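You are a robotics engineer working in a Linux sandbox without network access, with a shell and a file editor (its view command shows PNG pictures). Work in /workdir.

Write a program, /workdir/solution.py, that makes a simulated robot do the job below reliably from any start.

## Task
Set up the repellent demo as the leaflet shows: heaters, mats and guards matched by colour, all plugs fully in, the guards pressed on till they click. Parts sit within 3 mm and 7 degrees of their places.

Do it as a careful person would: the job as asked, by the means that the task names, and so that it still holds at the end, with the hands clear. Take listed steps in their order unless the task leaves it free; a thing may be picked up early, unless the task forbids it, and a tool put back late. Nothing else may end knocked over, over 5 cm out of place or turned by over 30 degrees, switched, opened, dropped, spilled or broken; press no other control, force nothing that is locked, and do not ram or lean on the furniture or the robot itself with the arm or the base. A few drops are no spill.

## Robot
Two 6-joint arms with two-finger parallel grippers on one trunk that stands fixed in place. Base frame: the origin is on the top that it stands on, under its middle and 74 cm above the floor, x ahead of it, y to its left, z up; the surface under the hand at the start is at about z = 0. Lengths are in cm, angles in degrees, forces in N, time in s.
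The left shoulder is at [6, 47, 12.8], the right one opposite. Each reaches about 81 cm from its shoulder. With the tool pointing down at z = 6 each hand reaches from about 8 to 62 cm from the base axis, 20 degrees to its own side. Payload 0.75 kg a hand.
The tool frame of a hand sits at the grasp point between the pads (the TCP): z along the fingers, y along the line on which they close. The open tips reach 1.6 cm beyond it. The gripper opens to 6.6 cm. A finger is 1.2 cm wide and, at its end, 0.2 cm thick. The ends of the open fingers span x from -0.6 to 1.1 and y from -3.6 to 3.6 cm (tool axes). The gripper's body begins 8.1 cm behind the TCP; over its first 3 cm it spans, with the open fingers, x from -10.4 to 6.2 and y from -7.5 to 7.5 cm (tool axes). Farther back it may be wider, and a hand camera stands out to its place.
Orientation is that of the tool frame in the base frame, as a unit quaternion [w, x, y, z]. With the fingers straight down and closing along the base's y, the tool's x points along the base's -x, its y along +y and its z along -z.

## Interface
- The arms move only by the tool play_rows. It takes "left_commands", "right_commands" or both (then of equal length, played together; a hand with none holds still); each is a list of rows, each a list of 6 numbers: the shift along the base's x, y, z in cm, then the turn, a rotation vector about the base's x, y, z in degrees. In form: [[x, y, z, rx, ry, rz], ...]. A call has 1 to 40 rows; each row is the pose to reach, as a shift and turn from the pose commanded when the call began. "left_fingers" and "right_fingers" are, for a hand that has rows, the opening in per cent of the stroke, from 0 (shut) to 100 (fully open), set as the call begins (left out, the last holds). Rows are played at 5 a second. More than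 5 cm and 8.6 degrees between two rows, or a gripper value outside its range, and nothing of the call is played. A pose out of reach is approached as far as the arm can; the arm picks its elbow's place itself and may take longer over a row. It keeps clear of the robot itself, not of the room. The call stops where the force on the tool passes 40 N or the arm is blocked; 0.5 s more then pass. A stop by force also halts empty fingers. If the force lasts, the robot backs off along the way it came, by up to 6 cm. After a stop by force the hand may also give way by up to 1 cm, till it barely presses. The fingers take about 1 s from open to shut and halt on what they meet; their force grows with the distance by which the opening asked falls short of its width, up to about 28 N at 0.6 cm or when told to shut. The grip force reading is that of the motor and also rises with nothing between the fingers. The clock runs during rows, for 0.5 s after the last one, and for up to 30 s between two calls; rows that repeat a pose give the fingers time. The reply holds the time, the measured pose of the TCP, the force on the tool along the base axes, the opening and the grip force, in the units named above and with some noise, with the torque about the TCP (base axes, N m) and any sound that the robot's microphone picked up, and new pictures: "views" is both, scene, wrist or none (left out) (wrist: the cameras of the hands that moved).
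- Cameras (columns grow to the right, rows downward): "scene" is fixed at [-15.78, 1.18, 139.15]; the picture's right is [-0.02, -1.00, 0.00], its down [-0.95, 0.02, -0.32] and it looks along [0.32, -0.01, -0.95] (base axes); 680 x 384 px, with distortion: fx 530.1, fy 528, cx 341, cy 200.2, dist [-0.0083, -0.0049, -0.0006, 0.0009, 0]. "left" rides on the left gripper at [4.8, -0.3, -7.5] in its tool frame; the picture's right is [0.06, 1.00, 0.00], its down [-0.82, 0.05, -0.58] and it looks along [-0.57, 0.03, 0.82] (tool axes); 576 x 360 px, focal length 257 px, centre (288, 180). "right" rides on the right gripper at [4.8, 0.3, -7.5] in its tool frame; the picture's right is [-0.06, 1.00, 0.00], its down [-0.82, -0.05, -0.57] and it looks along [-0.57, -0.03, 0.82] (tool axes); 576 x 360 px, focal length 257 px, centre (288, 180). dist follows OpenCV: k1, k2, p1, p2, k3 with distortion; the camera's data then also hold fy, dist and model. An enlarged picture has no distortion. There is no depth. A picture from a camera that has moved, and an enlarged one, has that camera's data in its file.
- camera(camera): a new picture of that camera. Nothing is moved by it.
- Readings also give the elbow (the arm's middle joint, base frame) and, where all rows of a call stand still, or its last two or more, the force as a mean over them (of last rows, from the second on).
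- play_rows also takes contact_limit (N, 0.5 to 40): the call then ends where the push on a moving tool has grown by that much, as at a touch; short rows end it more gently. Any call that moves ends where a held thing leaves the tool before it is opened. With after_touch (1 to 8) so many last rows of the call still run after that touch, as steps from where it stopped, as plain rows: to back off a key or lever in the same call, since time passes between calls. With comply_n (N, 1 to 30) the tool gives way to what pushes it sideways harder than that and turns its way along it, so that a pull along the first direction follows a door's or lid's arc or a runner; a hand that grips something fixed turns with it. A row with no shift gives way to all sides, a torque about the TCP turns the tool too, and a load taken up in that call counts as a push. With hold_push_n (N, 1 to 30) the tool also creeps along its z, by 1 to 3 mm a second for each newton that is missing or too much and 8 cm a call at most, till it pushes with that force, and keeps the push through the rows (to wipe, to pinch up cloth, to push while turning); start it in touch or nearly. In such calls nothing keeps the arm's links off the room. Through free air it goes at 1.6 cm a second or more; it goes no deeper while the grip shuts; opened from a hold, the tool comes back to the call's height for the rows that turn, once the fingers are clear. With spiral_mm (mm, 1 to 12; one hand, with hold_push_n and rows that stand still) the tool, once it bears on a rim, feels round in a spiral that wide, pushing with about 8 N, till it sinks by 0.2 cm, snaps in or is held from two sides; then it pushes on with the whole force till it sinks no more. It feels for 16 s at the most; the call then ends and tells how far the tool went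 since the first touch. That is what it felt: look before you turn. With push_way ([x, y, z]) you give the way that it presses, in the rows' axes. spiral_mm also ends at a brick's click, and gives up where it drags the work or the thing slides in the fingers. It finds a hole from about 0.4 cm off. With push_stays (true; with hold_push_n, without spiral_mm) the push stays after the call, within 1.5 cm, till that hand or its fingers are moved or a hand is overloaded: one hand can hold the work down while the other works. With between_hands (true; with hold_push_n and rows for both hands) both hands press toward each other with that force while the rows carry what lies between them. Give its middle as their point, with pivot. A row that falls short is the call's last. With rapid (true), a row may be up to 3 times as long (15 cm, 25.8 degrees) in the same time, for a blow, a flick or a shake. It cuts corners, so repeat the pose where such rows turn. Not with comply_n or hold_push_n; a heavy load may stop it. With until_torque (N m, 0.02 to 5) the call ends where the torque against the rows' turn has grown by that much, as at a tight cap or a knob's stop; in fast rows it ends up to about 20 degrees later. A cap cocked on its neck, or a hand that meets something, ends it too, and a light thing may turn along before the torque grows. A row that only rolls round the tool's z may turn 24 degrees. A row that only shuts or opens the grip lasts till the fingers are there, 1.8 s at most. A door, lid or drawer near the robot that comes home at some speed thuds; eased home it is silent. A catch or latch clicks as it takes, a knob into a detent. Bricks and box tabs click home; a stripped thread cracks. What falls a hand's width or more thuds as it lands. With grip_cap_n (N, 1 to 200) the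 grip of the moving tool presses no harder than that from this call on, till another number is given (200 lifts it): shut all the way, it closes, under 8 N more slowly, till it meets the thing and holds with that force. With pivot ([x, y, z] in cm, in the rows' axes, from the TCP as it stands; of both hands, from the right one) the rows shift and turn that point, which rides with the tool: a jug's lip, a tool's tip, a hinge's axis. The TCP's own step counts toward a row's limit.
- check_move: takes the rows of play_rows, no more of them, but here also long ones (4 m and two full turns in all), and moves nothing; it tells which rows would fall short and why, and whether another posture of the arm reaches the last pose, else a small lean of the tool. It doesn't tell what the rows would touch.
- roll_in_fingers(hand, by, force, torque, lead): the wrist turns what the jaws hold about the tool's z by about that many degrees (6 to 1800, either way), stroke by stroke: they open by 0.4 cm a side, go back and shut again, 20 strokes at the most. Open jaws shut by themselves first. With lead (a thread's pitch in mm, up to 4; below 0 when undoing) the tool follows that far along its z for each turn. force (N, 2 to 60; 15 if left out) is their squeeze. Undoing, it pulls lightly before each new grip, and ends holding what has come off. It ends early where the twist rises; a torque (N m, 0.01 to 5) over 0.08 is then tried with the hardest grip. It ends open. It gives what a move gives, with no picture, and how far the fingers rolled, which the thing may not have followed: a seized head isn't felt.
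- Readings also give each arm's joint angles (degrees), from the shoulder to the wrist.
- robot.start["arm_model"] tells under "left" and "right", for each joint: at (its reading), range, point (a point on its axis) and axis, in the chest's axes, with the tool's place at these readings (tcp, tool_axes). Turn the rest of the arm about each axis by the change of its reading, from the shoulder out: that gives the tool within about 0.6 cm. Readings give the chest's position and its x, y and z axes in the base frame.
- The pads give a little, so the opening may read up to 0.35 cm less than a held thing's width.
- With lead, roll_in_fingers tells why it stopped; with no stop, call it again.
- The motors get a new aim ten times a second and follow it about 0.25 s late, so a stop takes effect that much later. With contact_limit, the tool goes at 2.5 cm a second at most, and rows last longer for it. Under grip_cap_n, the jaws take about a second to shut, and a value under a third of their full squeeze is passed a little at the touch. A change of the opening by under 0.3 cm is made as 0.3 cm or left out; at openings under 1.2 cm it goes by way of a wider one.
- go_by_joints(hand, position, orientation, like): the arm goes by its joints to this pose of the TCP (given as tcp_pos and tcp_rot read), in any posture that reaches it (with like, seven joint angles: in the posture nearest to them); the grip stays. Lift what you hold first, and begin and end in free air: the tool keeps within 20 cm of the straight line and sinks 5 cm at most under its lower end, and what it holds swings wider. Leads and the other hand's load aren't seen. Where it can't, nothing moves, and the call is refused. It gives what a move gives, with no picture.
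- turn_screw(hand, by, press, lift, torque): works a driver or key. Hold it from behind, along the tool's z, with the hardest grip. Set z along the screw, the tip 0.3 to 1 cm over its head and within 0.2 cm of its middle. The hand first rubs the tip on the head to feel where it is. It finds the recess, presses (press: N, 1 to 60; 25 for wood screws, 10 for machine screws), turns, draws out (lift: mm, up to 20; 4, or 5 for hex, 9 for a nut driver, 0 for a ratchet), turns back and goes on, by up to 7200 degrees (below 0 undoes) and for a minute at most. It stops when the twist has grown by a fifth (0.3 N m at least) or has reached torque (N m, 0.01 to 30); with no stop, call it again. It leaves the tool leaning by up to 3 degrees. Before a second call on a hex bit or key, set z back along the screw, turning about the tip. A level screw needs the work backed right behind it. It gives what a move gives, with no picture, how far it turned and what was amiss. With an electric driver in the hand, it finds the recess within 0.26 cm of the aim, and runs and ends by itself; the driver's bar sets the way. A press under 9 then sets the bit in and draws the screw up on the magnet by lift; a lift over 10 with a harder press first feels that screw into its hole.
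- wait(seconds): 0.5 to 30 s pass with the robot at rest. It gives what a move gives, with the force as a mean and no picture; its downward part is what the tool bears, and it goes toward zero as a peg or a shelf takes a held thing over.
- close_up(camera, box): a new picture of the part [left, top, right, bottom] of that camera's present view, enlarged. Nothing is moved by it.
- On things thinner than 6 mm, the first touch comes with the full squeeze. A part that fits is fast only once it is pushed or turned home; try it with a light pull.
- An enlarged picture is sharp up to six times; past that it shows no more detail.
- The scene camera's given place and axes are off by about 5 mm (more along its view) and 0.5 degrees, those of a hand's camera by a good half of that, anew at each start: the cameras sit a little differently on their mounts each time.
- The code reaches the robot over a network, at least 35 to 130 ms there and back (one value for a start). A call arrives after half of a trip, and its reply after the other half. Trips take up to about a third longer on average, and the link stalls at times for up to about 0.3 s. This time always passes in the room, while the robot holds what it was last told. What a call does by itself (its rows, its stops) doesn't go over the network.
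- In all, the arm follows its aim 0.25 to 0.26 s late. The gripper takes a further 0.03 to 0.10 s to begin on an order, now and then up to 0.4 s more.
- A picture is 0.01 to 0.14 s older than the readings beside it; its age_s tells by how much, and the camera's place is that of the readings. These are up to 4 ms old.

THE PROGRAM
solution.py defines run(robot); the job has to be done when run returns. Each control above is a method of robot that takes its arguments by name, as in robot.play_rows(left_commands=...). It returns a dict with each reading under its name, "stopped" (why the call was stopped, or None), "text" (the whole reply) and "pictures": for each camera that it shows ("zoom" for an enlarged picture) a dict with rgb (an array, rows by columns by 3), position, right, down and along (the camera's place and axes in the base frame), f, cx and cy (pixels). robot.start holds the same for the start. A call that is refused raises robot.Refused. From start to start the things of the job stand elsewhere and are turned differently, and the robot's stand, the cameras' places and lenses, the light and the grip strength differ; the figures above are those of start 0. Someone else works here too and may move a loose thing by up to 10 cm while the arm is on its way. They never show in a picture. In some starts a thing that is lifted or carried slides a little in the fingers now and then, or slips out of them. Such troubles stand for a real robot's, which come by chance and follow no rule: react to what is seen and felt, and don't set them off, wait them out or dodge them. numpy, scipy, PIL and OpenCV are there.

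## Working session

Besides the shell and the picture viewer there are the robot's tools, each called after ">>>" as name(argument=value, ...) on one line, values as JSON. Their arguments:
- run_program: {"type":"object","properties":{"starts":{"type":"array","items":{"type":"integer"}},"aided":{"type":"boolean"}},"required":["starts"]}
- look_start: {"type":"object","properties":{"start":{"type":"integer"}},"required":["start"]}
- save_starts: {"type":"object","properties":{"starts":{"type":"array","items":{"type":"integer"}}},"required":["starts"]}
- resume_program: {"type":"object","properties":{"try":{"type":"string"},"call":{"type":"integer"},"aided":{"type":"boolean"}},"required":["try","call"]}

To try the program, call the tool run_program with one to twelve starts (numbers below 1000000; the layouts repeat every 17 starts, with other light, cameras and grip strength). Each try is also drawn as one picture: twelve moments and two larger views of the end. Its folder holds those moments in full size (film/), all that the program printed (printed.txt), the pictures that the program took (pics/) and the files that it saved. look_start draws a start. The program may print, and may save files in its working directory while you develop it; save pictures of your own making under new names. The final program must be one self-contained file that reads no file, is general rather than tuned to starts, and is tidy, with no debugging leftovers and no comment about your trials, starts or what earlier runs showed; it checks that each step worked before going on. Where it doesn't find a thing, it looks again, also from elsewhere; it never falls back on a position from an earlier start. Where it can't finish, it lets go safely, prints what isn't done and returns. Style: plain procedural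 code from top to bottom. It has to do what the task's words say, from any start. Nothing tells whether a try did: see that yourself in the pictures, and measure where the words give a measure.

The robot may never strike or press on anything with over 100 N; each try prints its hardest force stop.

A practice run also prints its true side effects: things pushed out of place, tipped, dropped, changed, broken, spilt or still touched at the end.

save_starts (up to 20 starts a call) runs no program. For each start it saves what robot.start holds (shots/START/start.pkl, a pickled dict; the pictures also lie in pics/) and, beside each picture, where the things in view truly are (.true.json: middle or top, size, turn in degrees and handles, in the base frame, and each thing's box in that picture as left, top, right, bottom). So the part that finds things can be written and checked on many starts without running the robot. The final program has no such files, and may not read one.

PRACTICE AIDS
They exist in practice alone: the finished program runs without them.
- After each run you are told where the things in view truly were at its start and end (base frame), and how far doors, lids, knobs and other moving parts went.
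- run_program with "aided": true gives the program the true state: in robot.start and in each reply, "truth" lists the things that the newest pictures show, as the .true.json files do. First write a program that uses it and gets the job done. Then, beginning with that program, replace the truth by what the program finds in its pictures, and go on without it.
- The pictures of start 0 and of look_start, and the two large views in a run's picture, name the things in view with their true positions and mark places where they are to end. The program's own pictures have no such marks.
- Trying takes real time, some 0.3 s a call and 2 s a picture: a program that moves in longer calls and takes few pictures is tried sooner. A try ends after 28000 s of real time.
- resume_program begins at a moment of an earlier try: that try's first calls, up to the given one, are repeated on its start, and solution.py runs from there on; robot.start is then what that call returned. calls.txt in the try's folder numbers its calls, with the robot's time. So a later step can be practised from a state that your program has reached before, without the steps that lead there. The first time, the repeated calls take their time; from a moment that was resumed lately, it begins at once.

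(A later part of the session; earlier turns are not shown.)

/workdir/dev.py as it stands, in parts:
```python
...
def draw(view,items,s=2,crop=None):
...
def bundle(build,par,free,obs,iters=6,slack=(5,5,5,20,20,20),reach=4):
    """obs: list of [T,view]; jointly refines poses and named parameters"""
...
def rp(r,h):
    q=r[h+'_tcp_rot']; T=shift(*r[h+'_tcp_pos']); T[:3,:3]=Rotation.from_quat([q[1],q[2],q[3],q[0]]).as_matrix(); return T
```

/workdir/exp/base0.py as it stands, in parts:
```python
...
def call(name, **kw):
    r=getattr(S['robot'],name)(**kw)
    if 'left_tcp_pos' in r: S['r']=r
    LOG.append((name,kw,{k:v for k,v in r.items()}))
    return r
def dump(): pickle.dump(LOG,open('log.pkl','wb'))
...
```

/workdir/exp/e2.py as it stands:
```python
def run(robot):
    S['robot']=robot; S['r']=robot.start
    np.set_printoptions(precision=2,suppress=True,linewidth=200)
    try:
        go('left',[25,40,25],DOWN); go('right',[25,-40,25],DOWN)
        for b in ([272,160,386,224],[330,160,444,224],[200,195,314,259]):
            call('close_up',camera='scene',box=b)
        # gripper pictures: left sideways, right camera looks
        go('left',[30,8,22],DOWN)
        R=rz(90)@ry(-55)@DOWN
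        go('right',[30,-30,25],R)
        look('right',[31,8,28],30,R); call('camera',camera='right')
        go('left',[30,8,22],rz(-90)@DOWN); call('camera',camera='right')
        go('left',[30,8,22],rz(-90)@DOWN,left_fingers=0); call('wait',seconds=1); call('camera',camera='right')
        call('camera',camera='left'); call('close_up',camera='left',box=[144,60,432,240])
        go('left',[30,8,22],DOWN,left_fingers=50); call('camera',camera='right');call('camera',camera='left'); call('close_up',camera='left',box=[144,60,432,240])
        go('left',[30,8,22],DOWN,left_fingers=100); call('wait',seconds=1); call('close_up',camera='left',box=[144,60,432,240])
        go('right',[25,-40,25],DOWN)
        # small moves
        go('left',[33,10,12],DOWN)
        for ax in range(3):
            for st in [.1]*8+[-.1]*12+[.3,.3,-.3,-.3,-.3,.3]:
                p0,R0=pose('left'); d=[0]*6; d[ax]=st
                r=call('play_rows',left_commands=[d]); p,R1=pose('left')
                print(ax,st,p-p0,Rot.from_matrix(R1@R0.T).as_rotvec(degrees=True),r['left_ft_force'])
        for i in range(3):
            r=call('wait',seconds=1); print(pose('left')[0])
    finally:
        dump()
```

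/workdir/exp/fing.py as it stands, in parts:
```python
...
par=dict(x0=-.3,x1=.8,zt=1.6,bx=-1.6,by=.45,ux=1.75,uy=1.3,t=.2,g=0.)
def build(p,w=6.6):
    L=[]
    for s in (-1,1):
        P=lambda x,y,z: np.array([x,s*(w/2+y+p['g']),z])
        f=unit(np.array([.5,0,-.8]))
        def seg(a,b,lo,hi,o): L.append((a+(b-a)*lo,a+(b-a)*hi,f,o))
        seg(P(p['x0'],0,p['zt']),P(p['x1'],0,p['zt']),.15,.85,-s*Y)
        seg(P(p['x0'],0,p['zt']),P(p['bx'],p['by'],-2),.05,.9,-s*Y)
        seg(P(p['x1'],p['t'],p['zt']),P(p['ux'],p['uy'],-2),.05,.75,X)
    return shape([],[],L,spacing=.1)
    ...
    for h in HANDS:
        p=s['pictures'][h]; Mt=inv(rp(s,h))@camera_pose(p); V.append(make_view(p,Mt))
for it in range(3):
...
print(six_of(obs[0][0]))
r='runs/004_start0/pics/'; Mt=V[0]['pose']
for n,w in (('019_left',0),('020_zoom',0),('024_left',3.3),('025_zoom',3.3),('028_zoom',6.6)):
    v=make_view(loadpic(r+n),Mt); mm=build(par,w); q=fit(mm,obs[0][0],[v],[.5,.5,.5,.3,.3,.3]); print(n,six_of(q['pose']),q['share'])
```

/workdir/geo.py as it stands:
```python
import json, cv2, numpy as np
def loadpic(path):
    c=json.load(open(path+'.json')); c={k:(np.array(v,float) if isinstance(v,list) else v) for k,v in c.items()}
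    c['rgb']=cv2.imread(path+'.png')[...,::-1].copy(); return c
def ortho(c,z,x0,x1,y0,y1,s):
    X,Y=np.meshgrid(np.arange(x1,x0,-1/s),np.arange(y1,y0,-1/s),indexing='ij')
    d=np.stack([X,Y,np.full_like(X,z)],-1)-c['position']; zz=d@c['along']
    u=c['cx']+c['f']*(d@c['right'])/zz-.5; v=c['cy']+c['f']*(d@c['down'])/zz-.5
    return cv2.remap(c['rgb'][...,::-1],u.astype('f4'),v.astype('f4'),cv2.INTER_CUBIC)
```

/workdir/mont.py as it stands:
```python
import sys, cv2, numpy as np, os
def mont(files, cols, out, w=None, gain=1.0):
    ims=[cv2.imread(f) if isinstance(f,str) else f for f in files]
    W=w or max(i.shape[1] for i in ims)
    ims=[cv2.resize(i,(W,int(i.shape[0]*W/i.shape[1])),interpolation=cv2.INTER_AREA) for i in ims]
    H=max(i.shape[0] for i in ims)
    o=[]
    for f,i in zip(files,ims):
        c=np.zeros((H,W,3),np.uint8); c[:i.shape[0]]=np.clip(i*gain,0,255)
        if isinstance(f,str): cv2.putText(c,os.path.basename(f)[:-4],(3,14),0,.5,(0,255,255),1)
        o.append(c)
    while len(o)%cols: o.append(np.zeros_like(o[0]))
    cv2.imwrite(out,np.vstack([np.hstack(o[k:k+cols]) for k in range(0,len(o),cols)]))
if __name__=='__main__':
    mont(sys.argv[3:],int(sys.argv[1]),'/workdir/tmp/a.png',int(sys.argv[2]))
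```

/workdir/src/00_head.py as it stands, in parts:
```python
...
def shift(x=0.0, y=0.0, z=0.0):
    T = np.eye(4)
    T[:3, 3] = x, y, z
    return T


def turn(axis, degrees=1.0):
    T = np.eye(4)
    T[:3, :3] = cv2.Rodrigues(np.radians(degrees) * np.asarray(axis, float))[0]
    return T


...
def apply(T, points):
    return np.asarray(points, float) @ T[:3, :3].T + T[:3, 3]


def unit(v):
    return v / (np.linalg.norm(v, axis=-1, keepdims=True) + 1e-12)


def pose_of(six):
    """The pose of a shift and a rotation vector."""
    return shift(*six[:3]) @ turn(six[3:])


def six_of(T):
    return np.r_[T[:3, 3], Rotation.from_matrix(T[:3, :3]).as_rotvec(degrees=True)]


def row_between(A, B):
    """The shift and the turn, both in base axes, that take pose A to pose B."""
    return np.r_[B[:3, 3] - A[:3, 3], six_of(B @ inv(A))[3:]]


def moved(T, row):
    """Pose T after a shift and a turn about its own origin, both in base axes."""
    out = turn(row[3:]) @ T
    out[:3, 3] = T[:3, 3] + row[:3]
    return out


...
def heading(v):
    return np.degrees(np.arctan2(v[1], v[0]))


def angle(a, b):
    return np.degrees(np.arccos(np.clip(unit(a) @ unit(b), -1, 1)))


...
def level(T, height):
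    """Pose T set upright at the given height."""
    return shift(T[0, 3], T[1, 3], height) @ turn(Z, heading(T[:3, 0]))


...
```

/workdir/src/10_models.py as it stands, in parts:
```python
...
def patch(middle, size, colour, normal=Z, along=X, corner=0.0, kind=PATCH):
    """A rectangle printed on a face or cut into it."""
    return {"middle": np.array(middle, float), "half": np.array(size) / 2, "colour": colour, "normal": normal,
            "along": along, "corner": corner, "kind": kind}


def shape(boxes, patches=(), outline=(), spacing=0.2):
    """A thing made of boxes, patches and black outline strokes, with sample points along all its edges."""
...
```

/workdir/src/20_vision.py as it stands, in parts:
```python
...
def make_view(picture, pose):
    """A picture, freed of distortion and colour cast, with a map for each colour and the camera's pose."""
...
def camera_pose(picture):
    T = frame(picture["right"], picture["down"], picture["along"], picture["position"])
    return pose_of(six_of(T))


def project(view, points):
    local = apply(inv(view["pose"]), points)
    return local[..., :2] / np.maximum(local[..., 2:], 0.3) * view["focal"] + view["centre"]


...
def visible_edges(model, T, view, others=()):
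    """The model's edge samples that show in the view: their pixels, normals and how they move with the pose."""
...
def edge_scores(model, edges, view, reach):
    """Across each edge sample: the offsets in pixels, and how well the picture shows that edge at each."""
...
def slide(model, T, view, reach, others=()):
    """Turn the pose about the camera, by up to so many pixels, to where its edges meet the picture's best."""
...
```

View /workdir/tmp/a.png

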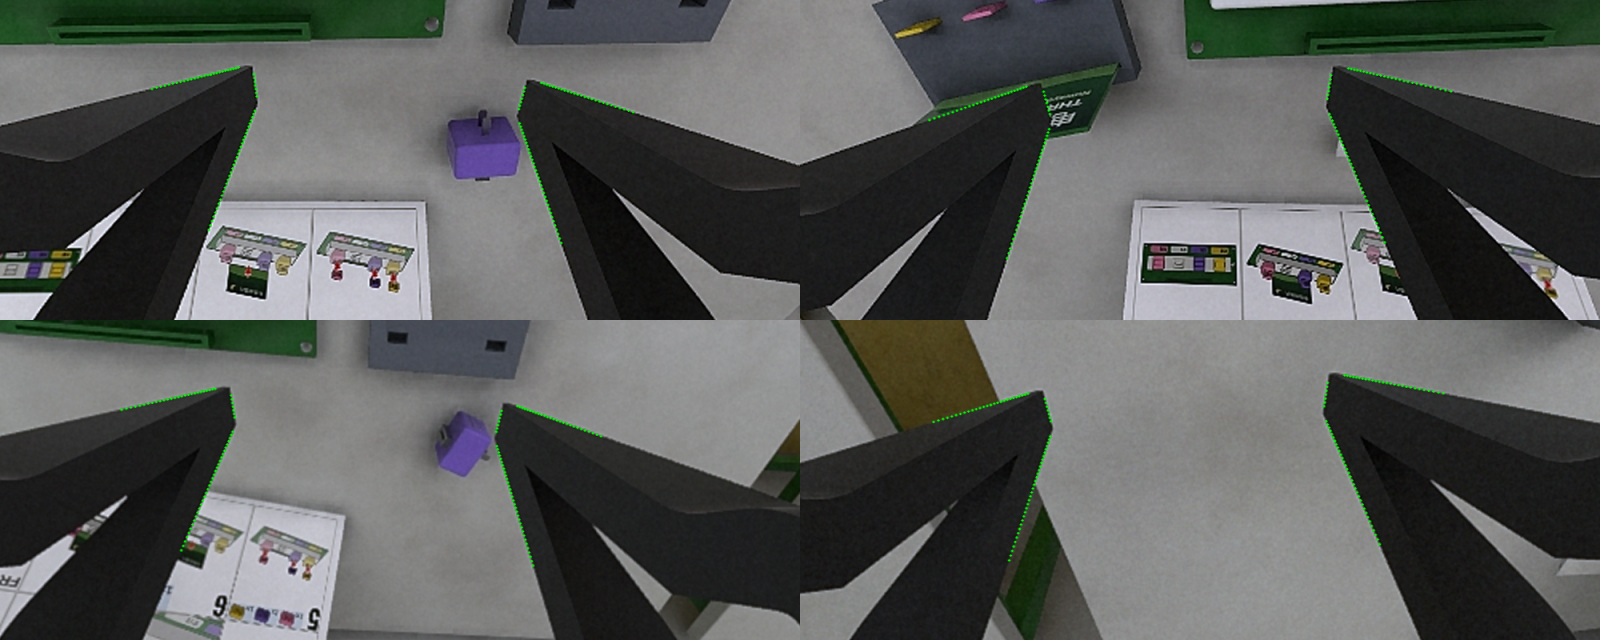

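```bash
cd /workdir; cat > exp/fing2.py <<'E'
from dev import *
import scipy.optimize as so
src=open('exp/fing.py').read(); exec(src[src.index('def build'):src.index('V=[]')])
par=dict(x0=-.18,x1=.8,zt=1.6,bx=-1.6,by=.424,ux=1.653,uy=1.3,t=.2,g=0.)
s=pickle.load(open('shots/0/start.pkl','rb')); Mt=inv(rp(s,'left'))@camera_pose(s['pictures']['left'])
r='runs/004_start0/pics/'
VV=[(make_view(loadpic(r+n),Mt),w) for n,w in (('019_left',0),('020_zoom',0),('024_left',3.3),('025_zoom',3.3),('028_zoom',6.6),('000_left',6.6))]
T=pose_of(np.array([.03,.3,.22,.18,.12,-.22])); free=['bx','by','ux','uy','g','x0']
for it in range(8):
    H=np.diag([1/.3**2]*3+[1/.2**2]*3+[1/.5**2]*len(free)); g=np.zeros(6+len(free))
    for v,w in VV:
        m=build(par,w); e=visible_edges(m,T,v); R=10 if it<4 else 4; off,sc=edge_scores(m,e,v,R); me=sc**2/(1+(off/(R*.6))**2)**2; b=me.argmax(1); rows=np.arange(len(b)); W=me[rows,b]; d=off[rows,b]; i=e['index']
        D=np.array([((build({**par,k:par[k]+1e-4},w)['point'][i]-m['point'][i])*e['slope'][:,:3]).sum(1)/1e-4 for k in free]).T
        J=np.hstack([e['slope'],D]); H+=J.T@(W[:,None]*J); g+=J.T@(W*d)
        if it==7: print(w,np.sqrt((W*d*d).sum()/W.sum()))
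    dx=np.linalg.solve(H,g); T=T@pose_of(dx[:6])
    for k,x in zip(free,dx[6:]): par[k]+=x
print(par,six_of(T))
E
./py exp/fing2.py
```

```text
0 1.064435731419837
0 1.0205484974604582
3.3 0.3470515529740944
3.3 0.5776604698212205
6.6 0.4074616447614431
6.6 0.19783058674102952
{'x0': np.float64(-0.1590699733117895), 'x1': 0.8, 'zt': 1.6, 'bx': np.float64(-1.4919376594905471), 'by': np.float64(0.37854891959826187), 'ux': np.float64(1.65694110857052), 'uy': np.float64(1.493950616531553), 't': 0.2, 'g': np.float64(-0.037980118006048585)} [ 0.07  0.29  0.08  0.09  0.24 -0.3 ]
```

```bash
cd /workdir; sed -i 's/^par=dict.*/par=dict(x0=-.17,x1=.8,zt=1.6,bx=-1.5,by=.38,ux=1.7,uy=1.45,t=.2,g=-.035)/' exp/fing.py; ./py exp/fing.py | grep -E "x0|^\[[-0 ]" | tail -4
cat > src/15_things.py <<'E'

def finger_outline(opening):
    """The strokes by which the two fingers show against the room in their hand's camera."""
    strokes = []
    for s in (-1, 1):
        near, far, heel, rim, back = (np.array([x, s * (opening / 2 + y), z]) for x, y, z in (
            (0.8, -0.035, 1.6), (-0.17, -0.035, 1.6), (-1.5, 0.36, -2), (0.8, 0.165, 1.6), (1.69, 1.415, -2)))
        for a, b, outward in ((far, near, -s * Y), (far, heel, -s * Y), (rim, back, X)):
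            strokes.append((a + 0.1 * (b - a), a + 0.8 * (b - a), unit(X / 2 - Z), outward))
    return shape([], [], strokes, spacing=0.1)


def finger_hulls(opening):
    """Corner points, in the tool's frame, of convex pieces that hold the two fingers."""
    blade = [(0.8, 0, 1.6), (0.8, 0.2, 1.6), (-0.2, 0, 1.6), (-0.2, 0.2, 1.6), (2.4, 2.4, -4.8), (2.4, 0.1, -4.8),
             (-2.5, 0.55, -4.8), (-2.5, 2.2, -4.8)]
    root = [(2.2, 0.2, -3.7), (2.7, 0.2, -4.0), (2.75, 2.1, -4.0), (3.1, 0.2, -5.0), (3.1, 2.1, -5.0), (2.6, 0.1, -6.8),
            (2.6, 2.1, -6.8), (-2.5, 0.5, -5.0), (-2.5, 2.1, -5.0)]
    return [(np.array(piece) + opening / 2 * Y) * [1, s, 1] for piece in (blade, root) for s in (-1, 1)]


def mask_fingers(view, tool, opening):
    for hull in finger_hulls(opening):
        corners = np.clip(project(view, apply(tool, hull)), -9000, 9000)
        cv2.fillConvexPoly(view["blind"], cv2.convexHull(corners.astype(np.int32)), 1)
    grow = 2 * int(1 + view["focal"][0] / 160) + 1
    view["blind"] = cv2.dilate(view["blind"], np.ones((grow, grow), np.uint8))

E
cat > exp/board.py <<'E'
from dev import *
par=dict(bw=36,bd=15,bh=.8,sw=32,sd=5.6,sh=3.2,sy=0,sr=.3,pitch=7.8,oy=0,ow=4.76,od=3.76,slw=.24,sld=.76,sep=1.27,lw=6.63,ld=2.7,ly=-5.3,rw=17.2,rd=1.25,rh=1.8,ry=6.2,cw=16.1,cd=.38)
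def build(p):
    top=p['bh']+p['sh']; y0=0
    B=[box((p['bw'],p['bd'],p['bh']),(0,p['oy'],0),'green',.12),box((p['sw'],p['sd'],p['sh']),(0,p['sy'],p['bh']),'white',p['sr']),box((p['rw'],p['rd'],p['rh']),(0,p['ry'],p['bh']),'green')]
    Pt=[patch((0,p['ry'],p['bh']+p['rh']),(p['cw'],p['cd']),'any')]
    for k,c in enumerate(('lemon','iris','white','rose')):
        x=(k-1.5)*p['pitch']
        Pt+=[patch((x,0,top),(p['ow'],p['od']),'white',corner=.3,kind=LINE),patch((x,p['ly'],p['bh']),(p['lw'],p['ld']),c,corner=.3)]
        Pt+=[patch((x+s*p['sep']/2,0,top),(p['slw'],p['sld']),'black') for s in(-1,1)]
    return shape(B,Pt,spacing=.4)
def load(run,first=None):
    L=pickle.load(open(run+'/log.pkl','rb')); out=[]; last=None; D={}
    for name,kw,r in L:
        if 'left_tcp_pos' in r: last=r
        if name=='camera':
            h=kw['camera']; p=r['pictures'][h]; tool=rp(last,h); cam=camera_pose(p); v=make_view(p,cam)
            if h not in D:
                m=finger_outline(6.6); T=slide(m,tool,v,16); D[h]=inv(tool)@fit(m,T,[v],[.5,.5,.5,.3,.3,.3],prior=tool)['pose']
            mask_fingers(v,tool@D[h],6.6); out.append(dict(h=h,v=v,tool=tool,D=D[h],q=np.array(last[h+'_joint angles']),r=last))
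    return out
if __name__=='__main__':
    O=load('runs/005_start0'); m=build(par); T0=shift(33,-1.3,0)@turn(Z,-90); obs=[]; t=time.time()
    for o in O:
        T=slide(m,T0,o['v'],40); r=fit(m,T,[o['v']],[3,3,3,5,5,5],(24,12,6,3)); obs.append([r['pose'],o['v']])
    print(time.time()-t)
    mont([draw(v,[(m,T)]) for T,v in obs[:6]],2,'tmp/a.png',900)
    par=bundle(build,par,[k for k in par if k not in('pitch','bh')],obs,6)
    pickle.dump(par,open('tmp/boardpar.pkl','wb'))
E
./py exp/board.py
```

```text
[0.06 0.01 0.   0.07 0.04 0.05] [ 0.14  0.06 -0.11 -0.08  0.03 -0.09] [0.22 0.19 0.25 0.13 0.1  0.19]
x0=-0.168(0.006) by=0.378(0.003) ux=1.613(0.006)
[0.06 0.01 0.   0.07 0.01 0.05] [ 0.14  0.06 -0.11 -0.08  0.01 -0.09] [0.22 0.19 0.25 0.13 0.1  0.19]
[ 0.07  0.29  0.12  0.14  0.12 -0.27]
3.285924196243286
bw=35.925(0.020) bd=14.914(0.010) sw=32.026(0.017) sd=5.623(0.006) sh=3.407(0.012) sy=0.009(0.003) sr=0.449(0.014) oy=0.005(0.007) ow=4.723(0.006) od=3.679(0.005) slw=0.273(0.007) sld=0.798(0.007) sep=1.271(0.007) lw=6.652(0.010) ld=2.664(0.005) ly=-5.303(0.006) rw=17.161(0.031) rd=1.284(0.006) rh=1.727(0.013) ry=6.205(0.007) cw=16.078(0.026) cd=0.363(0.004)
share,rms [[0.97 0.98 0.62 0.96 0.98 0.92 0.95 0.58 0.97 0.98 0.98 0.98 0.95 0.95 0.95 0.96 0.97 0.98 0.6  0.84 0.98 0.94 0.94 0.74 0.48 0.62 0.96 0.71 0.57 0.94 0.96 0.61 0.57 0.57 0.98 0.69 0.55 0.62 0.97
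  0.96 0.55 0.57 0.96 0.62 0.6  0.95 0.95 0.67]
 [0.17 0.12 0.18 0.11 0.12 0.14 0.13 0.21 0.14 0.16 0.15 0.14 0.1  0.14 0.23 0.17 0.13 0.11 0.21 0.13 0.16 0.13 0.11 0.22 0.33 0.18 0.1  0.13 0.16 0.12 0.17 0.24 0.2  0.22 0.1  0.16 0.15 0.15 0.09
  0.13 0.18 0.12 0.15 0.21 0.18 0.14 0.17 0.16]]
```

View /workdir/tmp/a.png

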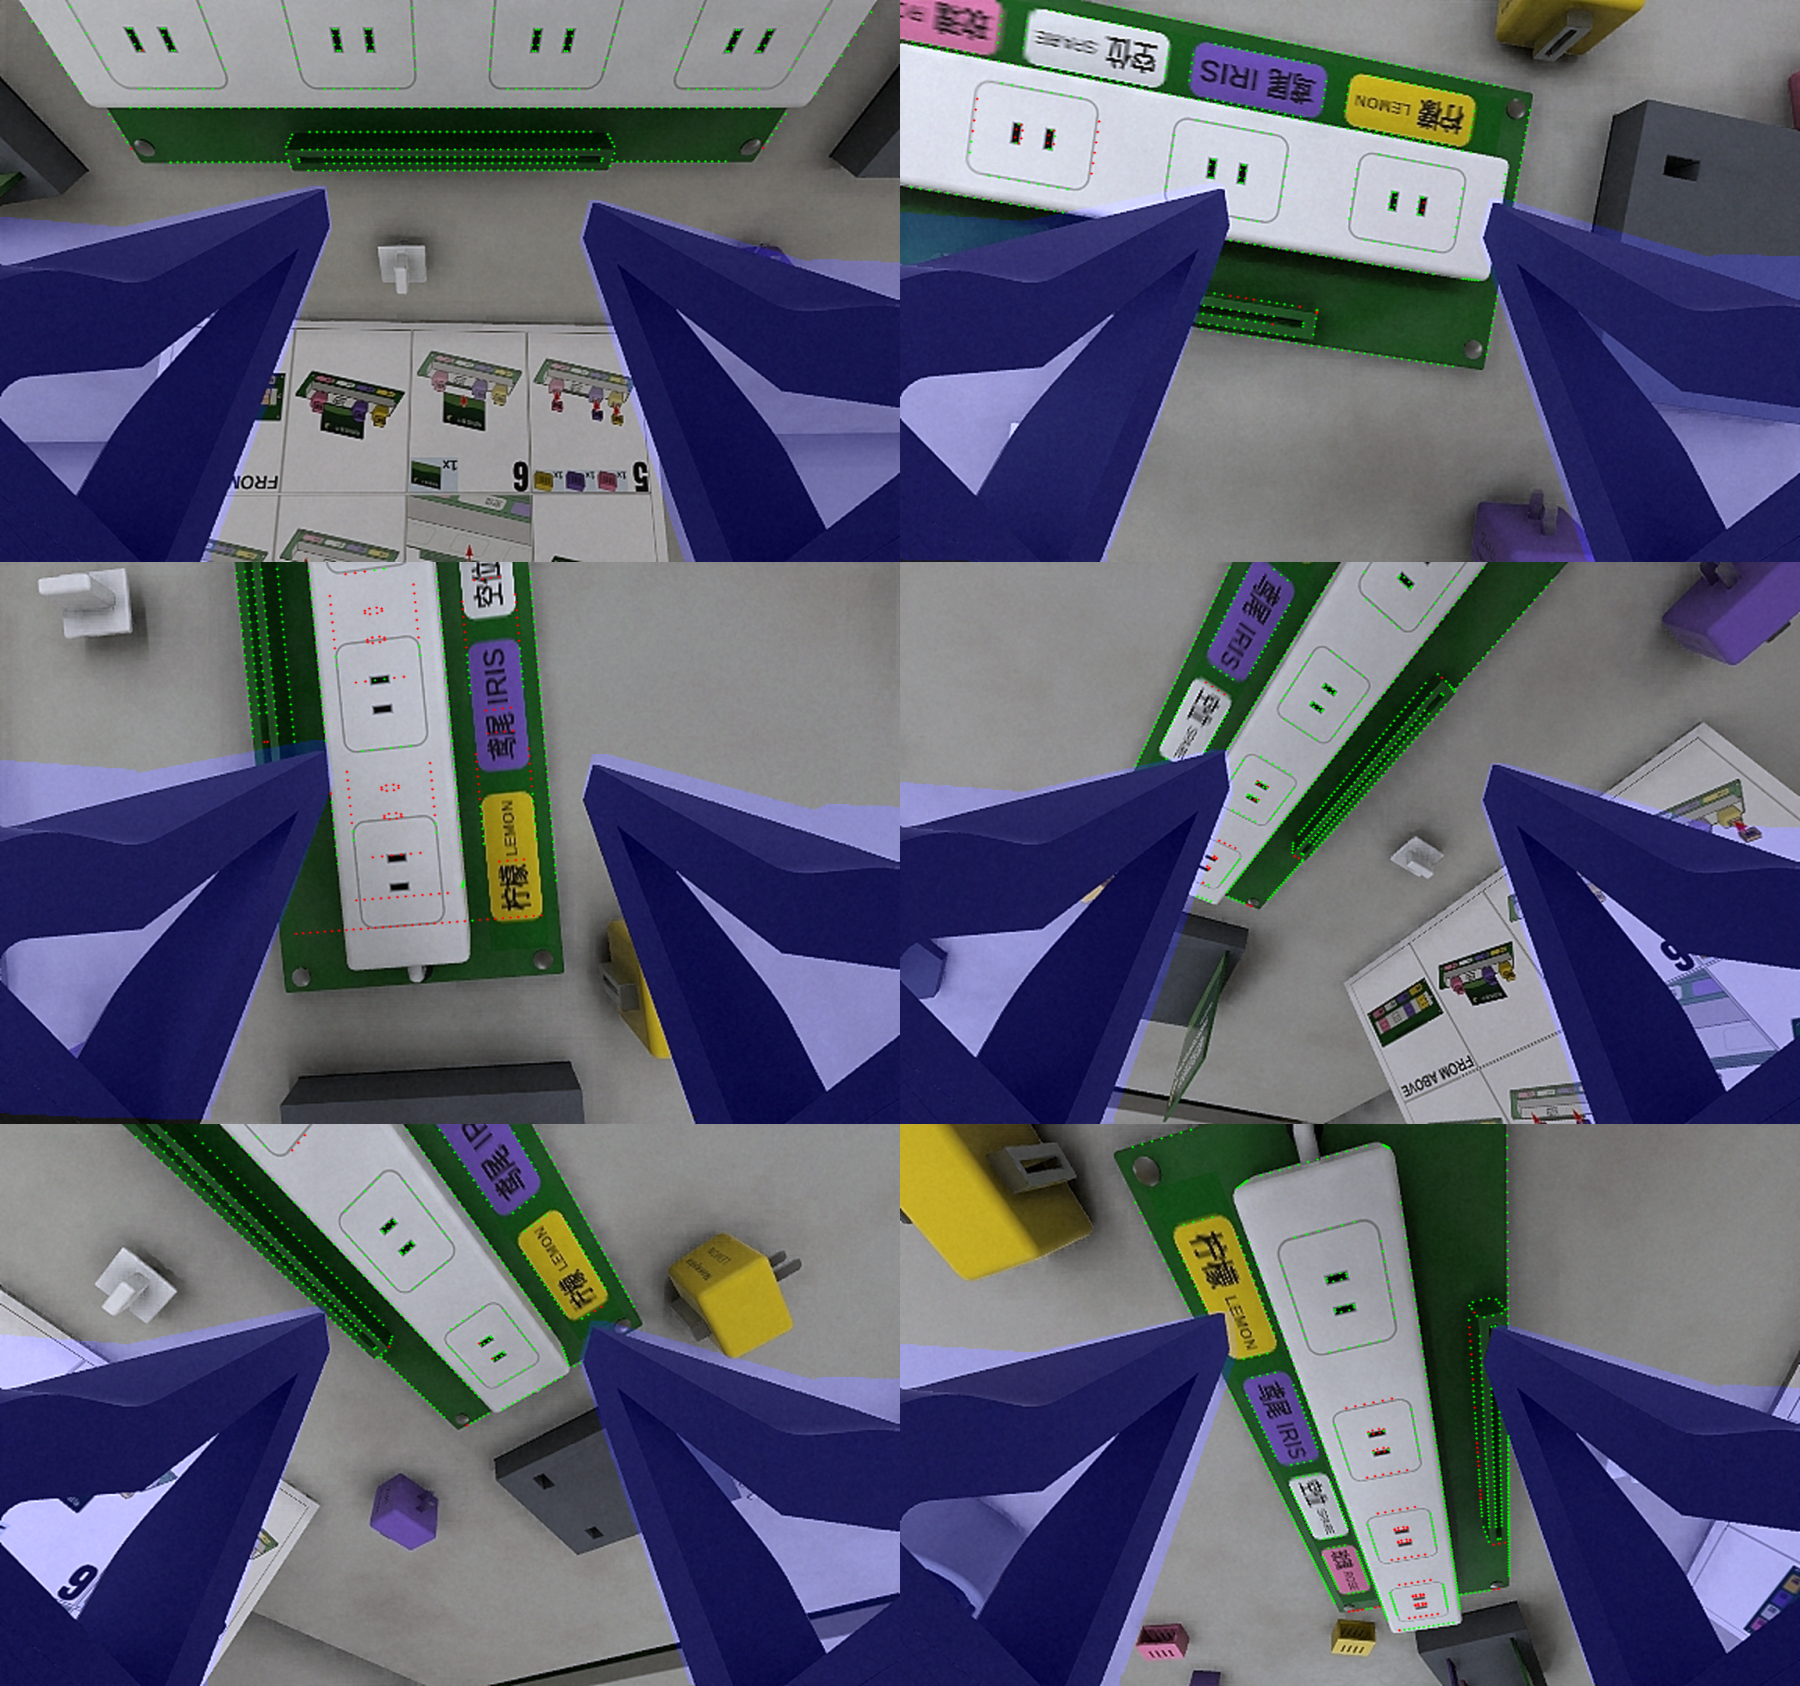

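```bash
cd /workdir; sed -i 's/(-1.5, 0.36, -2), (0.8, 0.165, 1.6), (1.69, 1.415, -2)/(-1.5, 0.343, -2), (0.8, 0.165, 1.6), (1.613, 1.415, -2)/' src/15_things.py
cat >> src/15_things.py <<'E'

BOARD_TOP, STRIP_TOP, RAIL_TOP, RAIL_Y = 0.8, 4.2, 2.55, 6.2
SOCKETS = {"lemon": -11.7, "iris": -3.9, "spare": 3.9, "rose": 11.7}
BOARD = shape(
    [box((35.93, 14.92, BOARD_TOP), (0, 0, 0), "green", 0.12),
     box((32.02, 5.62, STRIP_TOP - BOARD_TOP), (0, 0, BOARD_TOP), "white", 0.45),
     box((17.17, 1.28, RAIL_TOP - BOARD_TOP), (0, RAIL_Y, BOARD_TOP), "green")],
    [patch((0, RAIL_Y, RAIL_TOP), (16.08, 0.36), "any")]
    + [patch((x, 0, STRIP_TOP), (4.72, 3.68), "white", corner=0.3, kind=LINE) for x in SOCKETS.values()]
    + [patch((x + s, 0, STRIP_TOP), (0.27, 0.8), "black") for x in SOCKETS.values() for s in (-0.635, 0.635)]
    + [patch((x, -5.3, BOARD_TOP), (6.65, 2.66), name if name in TINTS else "white", corner=0.3) for name, x in SOCKETS.items()],
    spacing=0.4)
E
cat > exp/err.py <<'E'
from dev import *
from exp.board import load
def locate(T0,v):
    T=slide(BOARD,T0,v,40); r=fit(BOARD,T,[v],[3,3,3,5,5,5],(24,12,6,3))
    for rep in range(2):
        if r['share']>.9: break
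        r=max([r]+[fit(BOARD,r['pose']@shift(dx),[v],[1,1,1,3,3,3],(8,6,3)) for dx in(-3,-2,-1.3,-.6,.6,1.3,2,3)],key=lambda q:q['share'])
    return r
if __name__=='__main__':
  out={}
  for st,T0 in ((0,shift(33,-1.3,0)@turn(Z,-90)),(17,shift(33,-1.3,0)@turn(Z,-90)),(8,shift(33,-1.3,0)@turn(Z,-90))):
    O=load(f'runs/005_start{st}'); rec=[]
    if st==8:
        s=pickle.load(open('shots/8/start.pkl','rb')); v=make_view(s['pictures']['scene'],camera_pose(s['pictures']['scene']))
        r=max([locate(shift(30,0,0)@turn(Z,a),v) for a in(-100,-90,-80)],key=lambda q:q['share']); T0=level(r['pose'],0); print(r['share'],six_of(r['pose']))
    for o in O:
        r=locate(T0,o['v']); rec.append(dict(h=o['h'],tool=o['tool'],q=o['q'],D=o['D'],B=r['pose'],share=r['share'],spread=r['spread'],cam=o['v']['pose']))
        true=T0@inv(r['pose'])@o['tool']@o['D']
        if st==0: print(o['h'][0],o['q'][[0,1,3,4,5,6]],'%.2f'%r['share'],'base',row_between(o['tool'],true),'tool',six_of(inv(o['tool'])@true)[3:])
    out[st]=(T0,rec)
  pickle.dump(out,open('tmp/err.pkl','wb'))
E
./py exp/err.py
```

```text
l [63.1 35.9 51.7 -8.3 88.3 63.6] 0.97 base [ 1.05 -1.7   0.26  1.22 -3.22 -3.49] tool [-0.61 -3.24  3.63]
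l [ 41.9  41.3  52.3  27.3 109.1  56.2] 0.98 base [ 0.91 -1.52 -0.43  0.51 -2.63 -3.18] tool [-1.81 -2.8   2.49]
l [ 46.9   2.7 113.5  37.   42.9 110.1] 0.98 base [ 0.63 -1.79 -0.23  1.8  -4.22 -4.39] tool [ 0.74 -1.94  6.  ]
l [58.4 19.9 67.8 -0.4 89.   5.8] 0.96 base [ 1.3  -1.48  0.11  1.09 -2.87 -3.5 ] tool [-2.73 -0.89  3.66]
l [ 61.3  23.6  68.9  -1.   88.  113. ] 0.98 base [ 1.13 -1.74  0.12  1.18 -3.29 -3.75] tool [ 1.93 -2.96  3.71]
l [ 52.   16.   90.2   1.9  72.3 -50.5] 0.92 base [ 1.42 -1.55  0.05  1.58 -2.32 -4.54] tool [-1.77  2.02  4.61]
l [ 51.   48.7  17.5   7.8 126.   13.2] 0.95 base [ 0.96 -1.55 -0.08  0.61 -2.04 -2.05] tool [-2.24 -0.99  1.66]
l [  41.    25.6   79.3   26.8   81.5 -106.8] 0.82 base [ 1.2  -1.47 -0.52  1.29 -2.59 -4.26] tool [1.43 2.83 4.07]
l [59.4 13.9 90.3 -3.8 74.3 70.1] 0.97 base [ 1.19 -1.7   0.18  1.22 -2.95 -4.45] tool [-0.39 -3.1   4.5 ]
l [ 44.3  46.5  26.5  20.1 126.   50.1] 0.98 base [ 0.95 -1.64 -0.27  0.5  -2.25 -2.21] tool [-1.53 -2.24  1.68]
l [ 40.8  -9.3 120.   33.1  47.1 116.8] 0.98 base [ 0.79 -1.65 -0.24  2.17 -4.09 -4.13] tool [ 1.06 -1.8   5.85]
l [62.  20.  77.9 -4.4 74.5 26.4] 0.98 base [ 1.16 -1.66  0.17  1.19 -3.21 -4.08] tool [-2.2  -1.91  4.46]
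l [44.7 20.2 66.6  9.9 92.1 93.3] 0.95 base [ 1.1  -1.58 -0.1   1.75 -3.14 -3.29] tool [ 0.59 -3.37  3.47]
l [ 58.1  19.3  84.9  -2.2  80.4 -26.7] 0.95 base [ 1.42 -1.6   0.15  1.15 -2.24 -4.41] tool [-2.7   0.97  4.19]
l [ 44.8  45.   49.2  25.9 105.   57.3] 0.94 base [ 0.94 -1.52 -0.41  0.46 -2.73 -3.3 ] tool [-1.7  -2.84  2.76]
l [ 45.4  51.4  19.4  29.7 125.6  60. ] 0.96 base [ 0.86 -1.68 -0.4   0.21 -2.53 -1.91] tool [-1.16 -2.43  1.68]
l [59.  13.8 81.5 -4.2 82.2 55.7] 0.98 base [ 1.22 -1.6   0.14  1.25 -3.04 -3.97] tool [-1.11 -2.96  4.07]
l [ 41.9  36.1  61.3  25.3 102.1  52.8] 0.98 base [ 0.92 -1.47 -0.38  0.61 -2.73 -3.5 ] tool [-1.96 -2.77  2.92]
l [ 38.5   3.2 109.8  37.8  50.8 103.2] 0.95 base [ 0.68 -1.72 -0.35  2.18 -3.91 -4.23] tool [ 0.51 -2.38  5.66]
l [57.  20.9 71.2 -0.6 86.1  9.2] 0.97 base [ 1.28 -1.48  0.11  1.16 -2.83 -3.75] tool [-2.75 -1.06  3.83]
l [ 62.5  31.1  64.8   1.   85.7 103.3] 0.98 base [ 1.07 -1.77  0.07  0.91 -3.3  -3.97] tool [ 1.43 -3.2   3.89]
l [ 54.8  31.6  53.3  -2.5 100.  -41.2] 0.95 base [ 1.39 -1.55  0.12  1.4  -2.02 -3.26] tool [-2.16  1.65  3.04]
l [42.5 32.3 67.7 17.6 95.1 50.2] 0.96 base [ 1.   -1.41 -0.27  0.89 -2.64 -3.87] tool [-1.95 -2.77  3.35]
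l [ 51.3  29.   68.2  14.8  82.1 -86.4] 0.90 base [ 1.34 -1.58 -0.22  1.44 -2.59 -4.04] tool [0.28 2.89 4.08]
r [57.6 39.6 49.8 -0.6 92.1 49.4] 0.55 base [ 2.44 -1.48  2.19 -1.05 10.25  0.83] tool [-0.41 10.27 -1.12]
r [ 47.3  40.7  51.7  16.8 113.2  39.3] 0.97 base [ 1.34 -2.13  0.34 -2.58  1.29  0.99] tool [2.49 1.75 0.23]
r [ 36.9   5.4 107.9  38.9  53.5  97.5] 0.96 base [ 0.93 -1.61 -0.22 -1.57  1.9   1.87] tool [ 2.83 -1.2  -0.31]
r [59.5 31.7 62.8 -3.  79.1 17.2] 0.96 base [ 1.36 -2.35 -0.28 -2.76  0.78  0.14] tool [ 1.47  2.44 -0.37]
r [55.5 22.4 71.1  2.3 86.6 96.5] 0.95 base [ 1.27 -2.12 -0.18 -3.07  0.86  0.31] tool [ 2.89 -1.38 -0.19]
r [ 57.9  21.4  65.9  -3.1  96.8 -47. ] 0.95 base [ 1.49 -2.32 -0.07 -2.68  1.19  0.04] tool [-1.82  2.29 -0.16]
r [ 39.7  34.7  58.9  24.1 104.6  57.3] 0.96 base [ 1.19 -2.02  0.19 -2.3   1.51  1.3 ] tool [2.92 0.83 0.16]
r [  41.1   28.5   67.    22.3   90.  -104.3] 0.84 base [ 1.28 -2.12 -0.14 -2.09  2.04  1.15] tool [-3.11 -0.44  0.07]
r [62.7 36.  54.3  0.3 91.9 66.9] 0.98 base [ 1.36 -2.26 -0.15 -3.09  0.44  0.24] tool [ 3.11  0.21 -0.18]
r [ 48.2  53.7  17.   19.2 119.4  53.4] 0.97 base [ 0.99 -2.52 -0.17 -2.72  0.98  0.84] tool [2.79 1.13 0.19]
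r [ 38.7  -9.2 122.   33.7  43.8 117.3] 0.98 base [ 0.99 -1.61 -0.43 -1.6   1.92  1.75] tool [ 2.39 -1.84 -0.48]
r [ 58.6  53.8  24.1   1.1 113.9  10.1] 0.96 base [ 1.3  -2.37  0.05 -2.73  0.82  0.15] tool [1.2  2.59 0.04]
r [57.4 24.7 72.4  6.8 83.1 88.3] 0.98 base [ 1.27 -2.17 -0.17 -3.02  0.7   0.58] tool [ 2.99 -0.99 -0.23]
r [ 64.5  50.7  27.2  -3.4 114.8 -15.9] 0.97 base [ 1.46 -2.37  0.05 -2.8   0.7  -0.05] tool [-0.18  2.88  0.02]
r [ 61.7  55.1  11.9  -1.3 124.2  -5.5] 0.96 base [ 1.25 -2.56 -0.04 -2.73  0.77 -0.02] tool [0.37 2.81 0.09]
r [ 55.1  20.3  80.3  12.   74.3 -68.4] 0.96 base [ 1.39 -2.3  -0.28 -2.61  1.47  0.84] tool [-2.72  1.49 -0.24]
r [ 57.9  51.1  18.8   3.5 112.1  66. ] 0.97 base [ 1.16 -2.34 -0.21 -2.97  0.66  0.17] tool [3.04 0.3  0.02]
r [42.3 33.2 70.4 28.1 96.3 54.5] 0.97 base [ 1.17 -2.08  0.21 -2.2   1.54  1.53] tool [2.94 0.95 0.15]
r [ 42.2   6.7 109.7  37.5  42.4 110.1] 0.96 base [ 0.95 -1.58 -0.34 -1.73  1.87  1.83] tool [ 2.57 -1.75 -0.44]
r [ 48.9  50.1  17.5  23.2 117.6  54.2] 0.97 base [ 1.07 -2.52 -0.46 -3.14  0.86  0.94] tool [3.17 1.15 0.31]
r [ 55.7  30.5  66.3   1.8  82.2 111.5] 0.96 base [ 1.3  -2.13 -0.17 -3.04  0.92  0.33] tool [ 2.47 -2.   -0.25]
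r [ 62.6  32.   67.4   1.5  80.8 -40.9] 0.95 base [ 1.51 -2.44 -0.17 -2.88  0.9   0.35] tool [-1.54  2.6  -0.27]
r [ 60.6  50.3  12.3   2.6 120.9 -21.9] 0.95 base [ 1.28 -2.61 -0.35 -2.9   1.07  0.09] tool [-0.74  3.    0.06]
r [ 43.6  22.5  67.2  24.3  93.2 -96.2] 0.86 base [ 1.37 -2.17 -0.23 -2.27  1.92  1.36] tool [-3.27 -0.04 -0.01]
0.8823275984426076 [ 32.38   0.58   0.28  -0.06   0.22 -89.86]
```

```bash
cd /workdir; cat > exp/err2.py <<'E'
from dev import *
import scipy.optimize as so
L1,L2,L3=30.594,30.0,19.97
SH={'left':np.array([6,47,12.8]),'right':np.array([6,-47,12.8])}
def chain(h,q,dl=(0,0,0)):
    T=shift(*SH[h]); out=[]
    for k,(ax,l) in enumerate(((Z,0),(Y,L1+dl[0]),(Y,L2+dl[1]),(Z,0),(Y,0),(Z,L3+dl[2]))):
        out.append((T[:3,3],T[:3,:3]@ax)); T=T@turn(ax,q[k])@shift(z=l)
    return T,out
def ik(h,T):
    w=T[:3,3]-L3*T[:3,2]-SH[h]; a=heading(w); d=np.linalg.norm(w)
    q3=np.degrees(np.arccos(np.clip((d*d-L1**2-L2**2)/(2*L1*L2),-1,1)))
    q2=angle(w,Z)-np.degrees(np.arctan2(L2*np.sin(np.radians(q3)),L1+L2*np.cos(np.radians(q3))))
    R=(inv(turn(Z,a)@turn(Y,q2+q3))@T)[:3,:3]
    return np.r_[a,q2,q3,Rotation.from_matrix(R).as_euler('ZYZ',degrees=True)]
def torq(h,q):
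    T,J=chain(h,q); el=J[2][0]; wr=J[4][0]
    ms=[(1,.8,(J[1][0]+el)/2+.2*(el-J[1][0])),(2,.7,(el+wr)/2),(5,.8,apply(T,(-1.,0,-12)))]
    return np.array([sum(m*np.cross(c-p,-9.81*Z)@ax/100 for k,m,c in ms if k>=j) for j,(p,ax) in enumerate(J)])
D=pickle.load(open('tmp/err.pkl','rb'))
def model(h,q,tq,p,feat):
    dq=np.zeros(6); dl=np.zeros(3); tool=np.zeros(6); base=np.zeros(6)
    for f,x in zip(feat,p):
        k=int(f[1])
        if f[0]=='o': dq[k]+=x
        if f[0]=='s': dq[k]+=x*tq[k]
        if f[0]=='b': dq[k]+=x*np.tanh(tq[k]/.05)
        if f[0]=='g': dq[k]+=x*q[k]/57
        if f[0]=='l': dl[k]+=x
        if f[0]=='t': tool[k]+=x
        if f[0]=='B': base[k]+=x
    T=chain(h,q+dq,dl)[0]@pose_of(tool)
    return shift(*SH[h])@pose_of(base)@shift(*-SH[h])@T
if __name__=='__main__':
  for feat in (['o%d'%k for k in range(6)],'o0 o1 o2 o3 o4 o5 s1 s2 s3 s4'.split(),'o0 o1 o2 o3 o4 o5 s1 s2 s3 s4 b3 b4 b5'.split(),'o0 o1 o2 o3 o4 o5 s1 s2 s3 s4 t0 t1 t2 t3 t4'.split(),'o0 o1 o2 o3 o4 o5 s1 s2 s3 s4 t0 t1 t2 t3 t4 B0 B1 B2 B3 B4'.split()):
    print(feat)
    for st,(T0,rec) in D.items():
        rec=[r for r in rec if r['share']>.9]
        for r in rec: r['qq']=ik(r['h'],r['tool']); r['tq']=torq(r['h'],r['qq']); r['rel']=inv(r['B'])@r['tool']@r['D']
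        n=len(feat)
        def f(x,raw=False):
            B=shift(x[0],x[1],0)@T0@turn(Z,x[2]); res=np.array([row_between(model(r['h'],r['qq'],r['tq'],x[3:3+n] if r['h']=='left' else x[3+n:],feat),B@r['rel']) for r in rec])
            return res if raw else np.r_[(res/[.1,.1,.1,.3,.3,.3]).ravel(),x/3]
        x=so.least_squares(f,np.zeros(3+2*n)).x
        print(st,len(rec),'B',x[:3],'rms',f(x,True).std(0),'\n   L',x[3:3+n],'\n   R',x[3+n:])
E
./py exp/err2.py
```

```text
['o0', 'o1', 'o2', 'o3', 'o4', 'o5']
0 44 B [-1.17  1.38 -0.63] rms [0.1  0.1  0.07 0.17 0.22 0.13] 
   L [-1.36  0.19 -0.45  3.13 -0.23  2.88] 
   R [-0.35  0.79 -1.   -0.73  3.15  0.16]
17 33 B [-1.53  1.18 -1.07] rms [0.11 0.16 0.07 0.2  0.21 0.16] 
   L [-2.01  0.   -0.25  3.34 -0.29  2.48] 
   R [-0.2  -0.34 -0.08 -0.83  3.23  0.7 ]
8 41 B [-0.51 -0.62 -0.6 ] rms [0.09 0.08 0.04 0.16 0.26 0.08] 
   L [-0.9  -0.26  0.28  1.27 -0.84 -4.92] 
   R [ 0.34  0.13 -0.38 -1.54  0.96 -0.28]
['o0', 'o1', 'o2', 'o3', 'o4', 'o5', 's1', 's2', 's3', 's4']
0 44 B [-1.12  1.4  -0.6 ] rms [0.1  0.1  0.07 0.18 0.22 0.14] 
   L [-1.31  0.32 -0.85  3.14 -0.21  2.9  -0.01  0.1  -0.04 -0.03] 
   R [-0.39  1.21 -0.92 -0.77  3.2   0.09 -0.04 -0.07 -0.58  0.27]
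17 33 B [-1.61  1.16 -1.08] rms [0.1  0.14 0.04 0.24 0.25 0.19] 
   L [-2.12 -0.19 -1.07  3.36 -0.34  2.39  0.02  0.28 -0.05 -0.33] 
   R [-0.14 -1.    1.19 -0.73  3.19  0.78  0.07 -0.32  1.33  1.43]
8 41 B [-0.52 -0.57 -0.55] rms [0.08 0.08 0.03 0.16 0.24 0.08] 
   L [-0.87 -0.72  0.65  1.26 -0.9  -4.93  0.05 -0.05  0.01 -0.22] 
   R [ 0.38  0.55  0.54 -1.55  1.   -0.3  -0.04 -0.32 -0.34  0.37]
['o0', 'o1', 'o2', 'o3', 'o4', 'o5', 's1', 's2', 's3', 's4', 'b3', 'b4', 'b5']
0 44 B [-1.12  1.4  -0.6 ] rms [0.1  0.09 0.07 0.18 0.22 0.13] 
   L [-1.3   0.32 -0.83  3.14 -0.21  2.9  -0.01  0.1  -0.43 -0.35  0.06  0.04  0.16] 
   R [-0.39  1.23 -0.94 -0.78  3.21  0.06 -0.04 -0.07 -1.11 -0.11  0.08  0.05  0.5 ]
17 33 B [-1.63  1.16 -1.1 ] rms [0.1  0.14 0.05 0.22 0.25 0.19] 
   L [-2.13 -0.21 -1.08  3.35 -0.34  2.4   0.02  0.29  0.09 -0.74 -0.02  0.06  0.09] 
   R [-0.13 -1.06  1.07 -0.67  3.2   0.82  0.08 -0.28  3.98  2.19 -0.4  -0.1   0.28]
8 41 B [-0.52 -0.57 -0.55] rms [0.08 0.08 0.03 0.16 0.24 0.08] 
   L [-0.87 -0.72  0.66  1.26 -0.9  -4.93  0.05 -0.05 -0.17 -0.53  0.03  0.04  0.22] 
   R [ 0.38  0.56  0.52 -1.55  1.   -0.32 -0.04 -0.32 -0.47  0.32  0.02  0.01  0.51]
['o0', 'o1', 'o2', 'o3', 'o4', 'o5', 's1', 's2', 's3', 's4', 't0', 't1', 't2', 't3', 't4']
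0 44 B [-1.34  1.42 -0.46] rms [0.05 0.05 0.06 0.1  0.09 0.09] 
   L [-1.52  0.22  0.16  3.21 -0.13  2.57 -0.   -0.17 -0.07  0.16  0.14  0.09 -0.01  0.37 -0.15] 
   R [-0.23  1.18  0.66 -0.77  3.02  0.05 -0.04 -0.46 -0.87  0.26  0.17 -0.02 -0.12 -0.09 -0.22]
17 33 B [-1.11  1.32 -0.52] rms [0.06 0.06 0.05 0.13 0.16 0.11] 
   L [-1.58  0.38 -1.02  3.43 -0.53  2.39 -0.02  0.22 -0.63 -0.54  0.06  0.03 -0.17 -0.05  0.07] 
   R [-0.49  1.15  0.28 -0.83  3.   -0.19 -0.04 -0.3  -0.88 -0.27  0.04  0.08 -0.75  0.17 -0.26]
8 41 B [-0.46 -0.68 -0.54] rms [0.06 0.05 0.03 0.12 0.18 0.08] 
   L [-1.    0.31  0.12  1.46 -1.12 -5.03 -0.01  0.01 -1.06 -0.82  0.08  0.1  -0.36  0.17  0.12] 
   R [ 0.2   0.63  1.88 -1.54  0.87 -0.53 -0.05 -0.67 -0.58  0.28  0.13  0.02 -0.12 -0.03 -0.18]
['o0', 'o1', 'o2', 'o3', 'o4', 'o5', 's1', 's2', 's3', 's4', 't0', 't1', 't2', 't3', 't4', 'B0', 'B1', 'B2', 'B3', 'B4']
0 44 B [-0.89  1.09 -0.11] rms [0.04 0.05 0.05 0.09 0.06 0.07] 
   L [-1.07 -0.15 -0.44  3.43  0.03  2.64  0.01  0.01 -0.25 -0.31  0.16  0.08 -0.13  0.37 -0.18  0.07 -0.63 -0.25 -0.05  0.25] 
   R [ 0.08  0.05  1.67 -0.45  3.21  0.06 -0.05 -0.77 -1.69  0.17  0.18 -0.02 -0.28 -0.05 -0.17  0.82 -0.47 -0.35 -1.04  0.27]
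17 33 B [-0.87  1.05 -0.08] rms [0.04 0.05 0.04 0.13 0.14 0.08] 
   L [-1.24 -0.16 -0.35  3.39  0.12  2.25  0.   -0.1  -1.33 -1.02  0.1   0.01 -0.46  0.06  0.    0.02 -0.47 -0.66  0.19  0.06] 
   R [ 0.16  0.27  1.09 -0.52  3.12  0.05 -0.05 -0.55 -1.63 -0.27  0.04  0.06 -0.87  0.16 -0.2   0.85 -0.59 -0.27 -0.86  0.15]
8 41 B [-0.28 -0.28 -0.17] rms [0.05 0.05 0.03 0.13 0.14 0.07] 
   L [-0.48  0.45  0.68  1.48 -0.77 -4.93  0.04 -0.07 -0.24 -1.14  0.11  0.08 -0.4   0.22  0.03 -0.07 -0.04 -0.38 -0.92 -0.57] 
   R [ 0.44 -0.36  1.28 -1.74  0.98 -0.63 -0.04 -0.53 -1.53 -0.18  0.17  0.02 -0.31  0.03 -0.14  0.35  0.32 -0.25 -0.69  0.69]
```

```bash
cd /workdir
cat > exp/lag.py <<'E'
from dev import *
from exp.err2 import ik,chain,torq
import matplotlib; matplotlib.use('Agg'); import matplotlib.pyplot as plt
L=pickle.load(open('runs/004_start0/log.pkl','rb')); s=pickle.load(open('shots/0/start.pkl','rb'))
cmd=rp(s,'left'); A=[];B=[];TT=[]
for n,kw,r in L:
    if n=='play_rows' and 'left_commands' in kw:
        cmd=moved(cmd,np.array(kw['left_commands'][-1],float)); q=ik('left',rp(r,'left')); A.append(ik('left',cmd)); B.append(q)
        T,J=chain('left',q); F=np.array(r['left_ft_force']); M=np.array(r['left_wrist_torque'])
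        TT.append([(np.cross((T[:3,3]-p)/100,F)+M)@ax for p,ax in J])
A=np.array(A)[7:];B=np.array(B)[7:];TT=np.array(TT)[7:]
f,ax=plt.subplots(6,2,figsize=(14,11))
for j in range(6):
    ax[j,0].plot(A[:,j],'.-'); ax[j,0].plot(B[:,j],'.-'); ax[j,1].plot(A[:,j]-B[:,j],TT[:,j],'.')
plt.tight_layout(); plt.savefig('tmp/a.png',dpi=90)
E
./py exp/lag.py
```

```text
Traceback (most recent call last):
  File "/workdir/exp/lag.py", line 3, in <module>
    import matplotlib; matplotlib.use('Agg'); import matplotlib.pyplot as plt
    ^^^^^^^^^^^^^^^^^
ModuleNotFoundError: No module named 'matplotlib'
```

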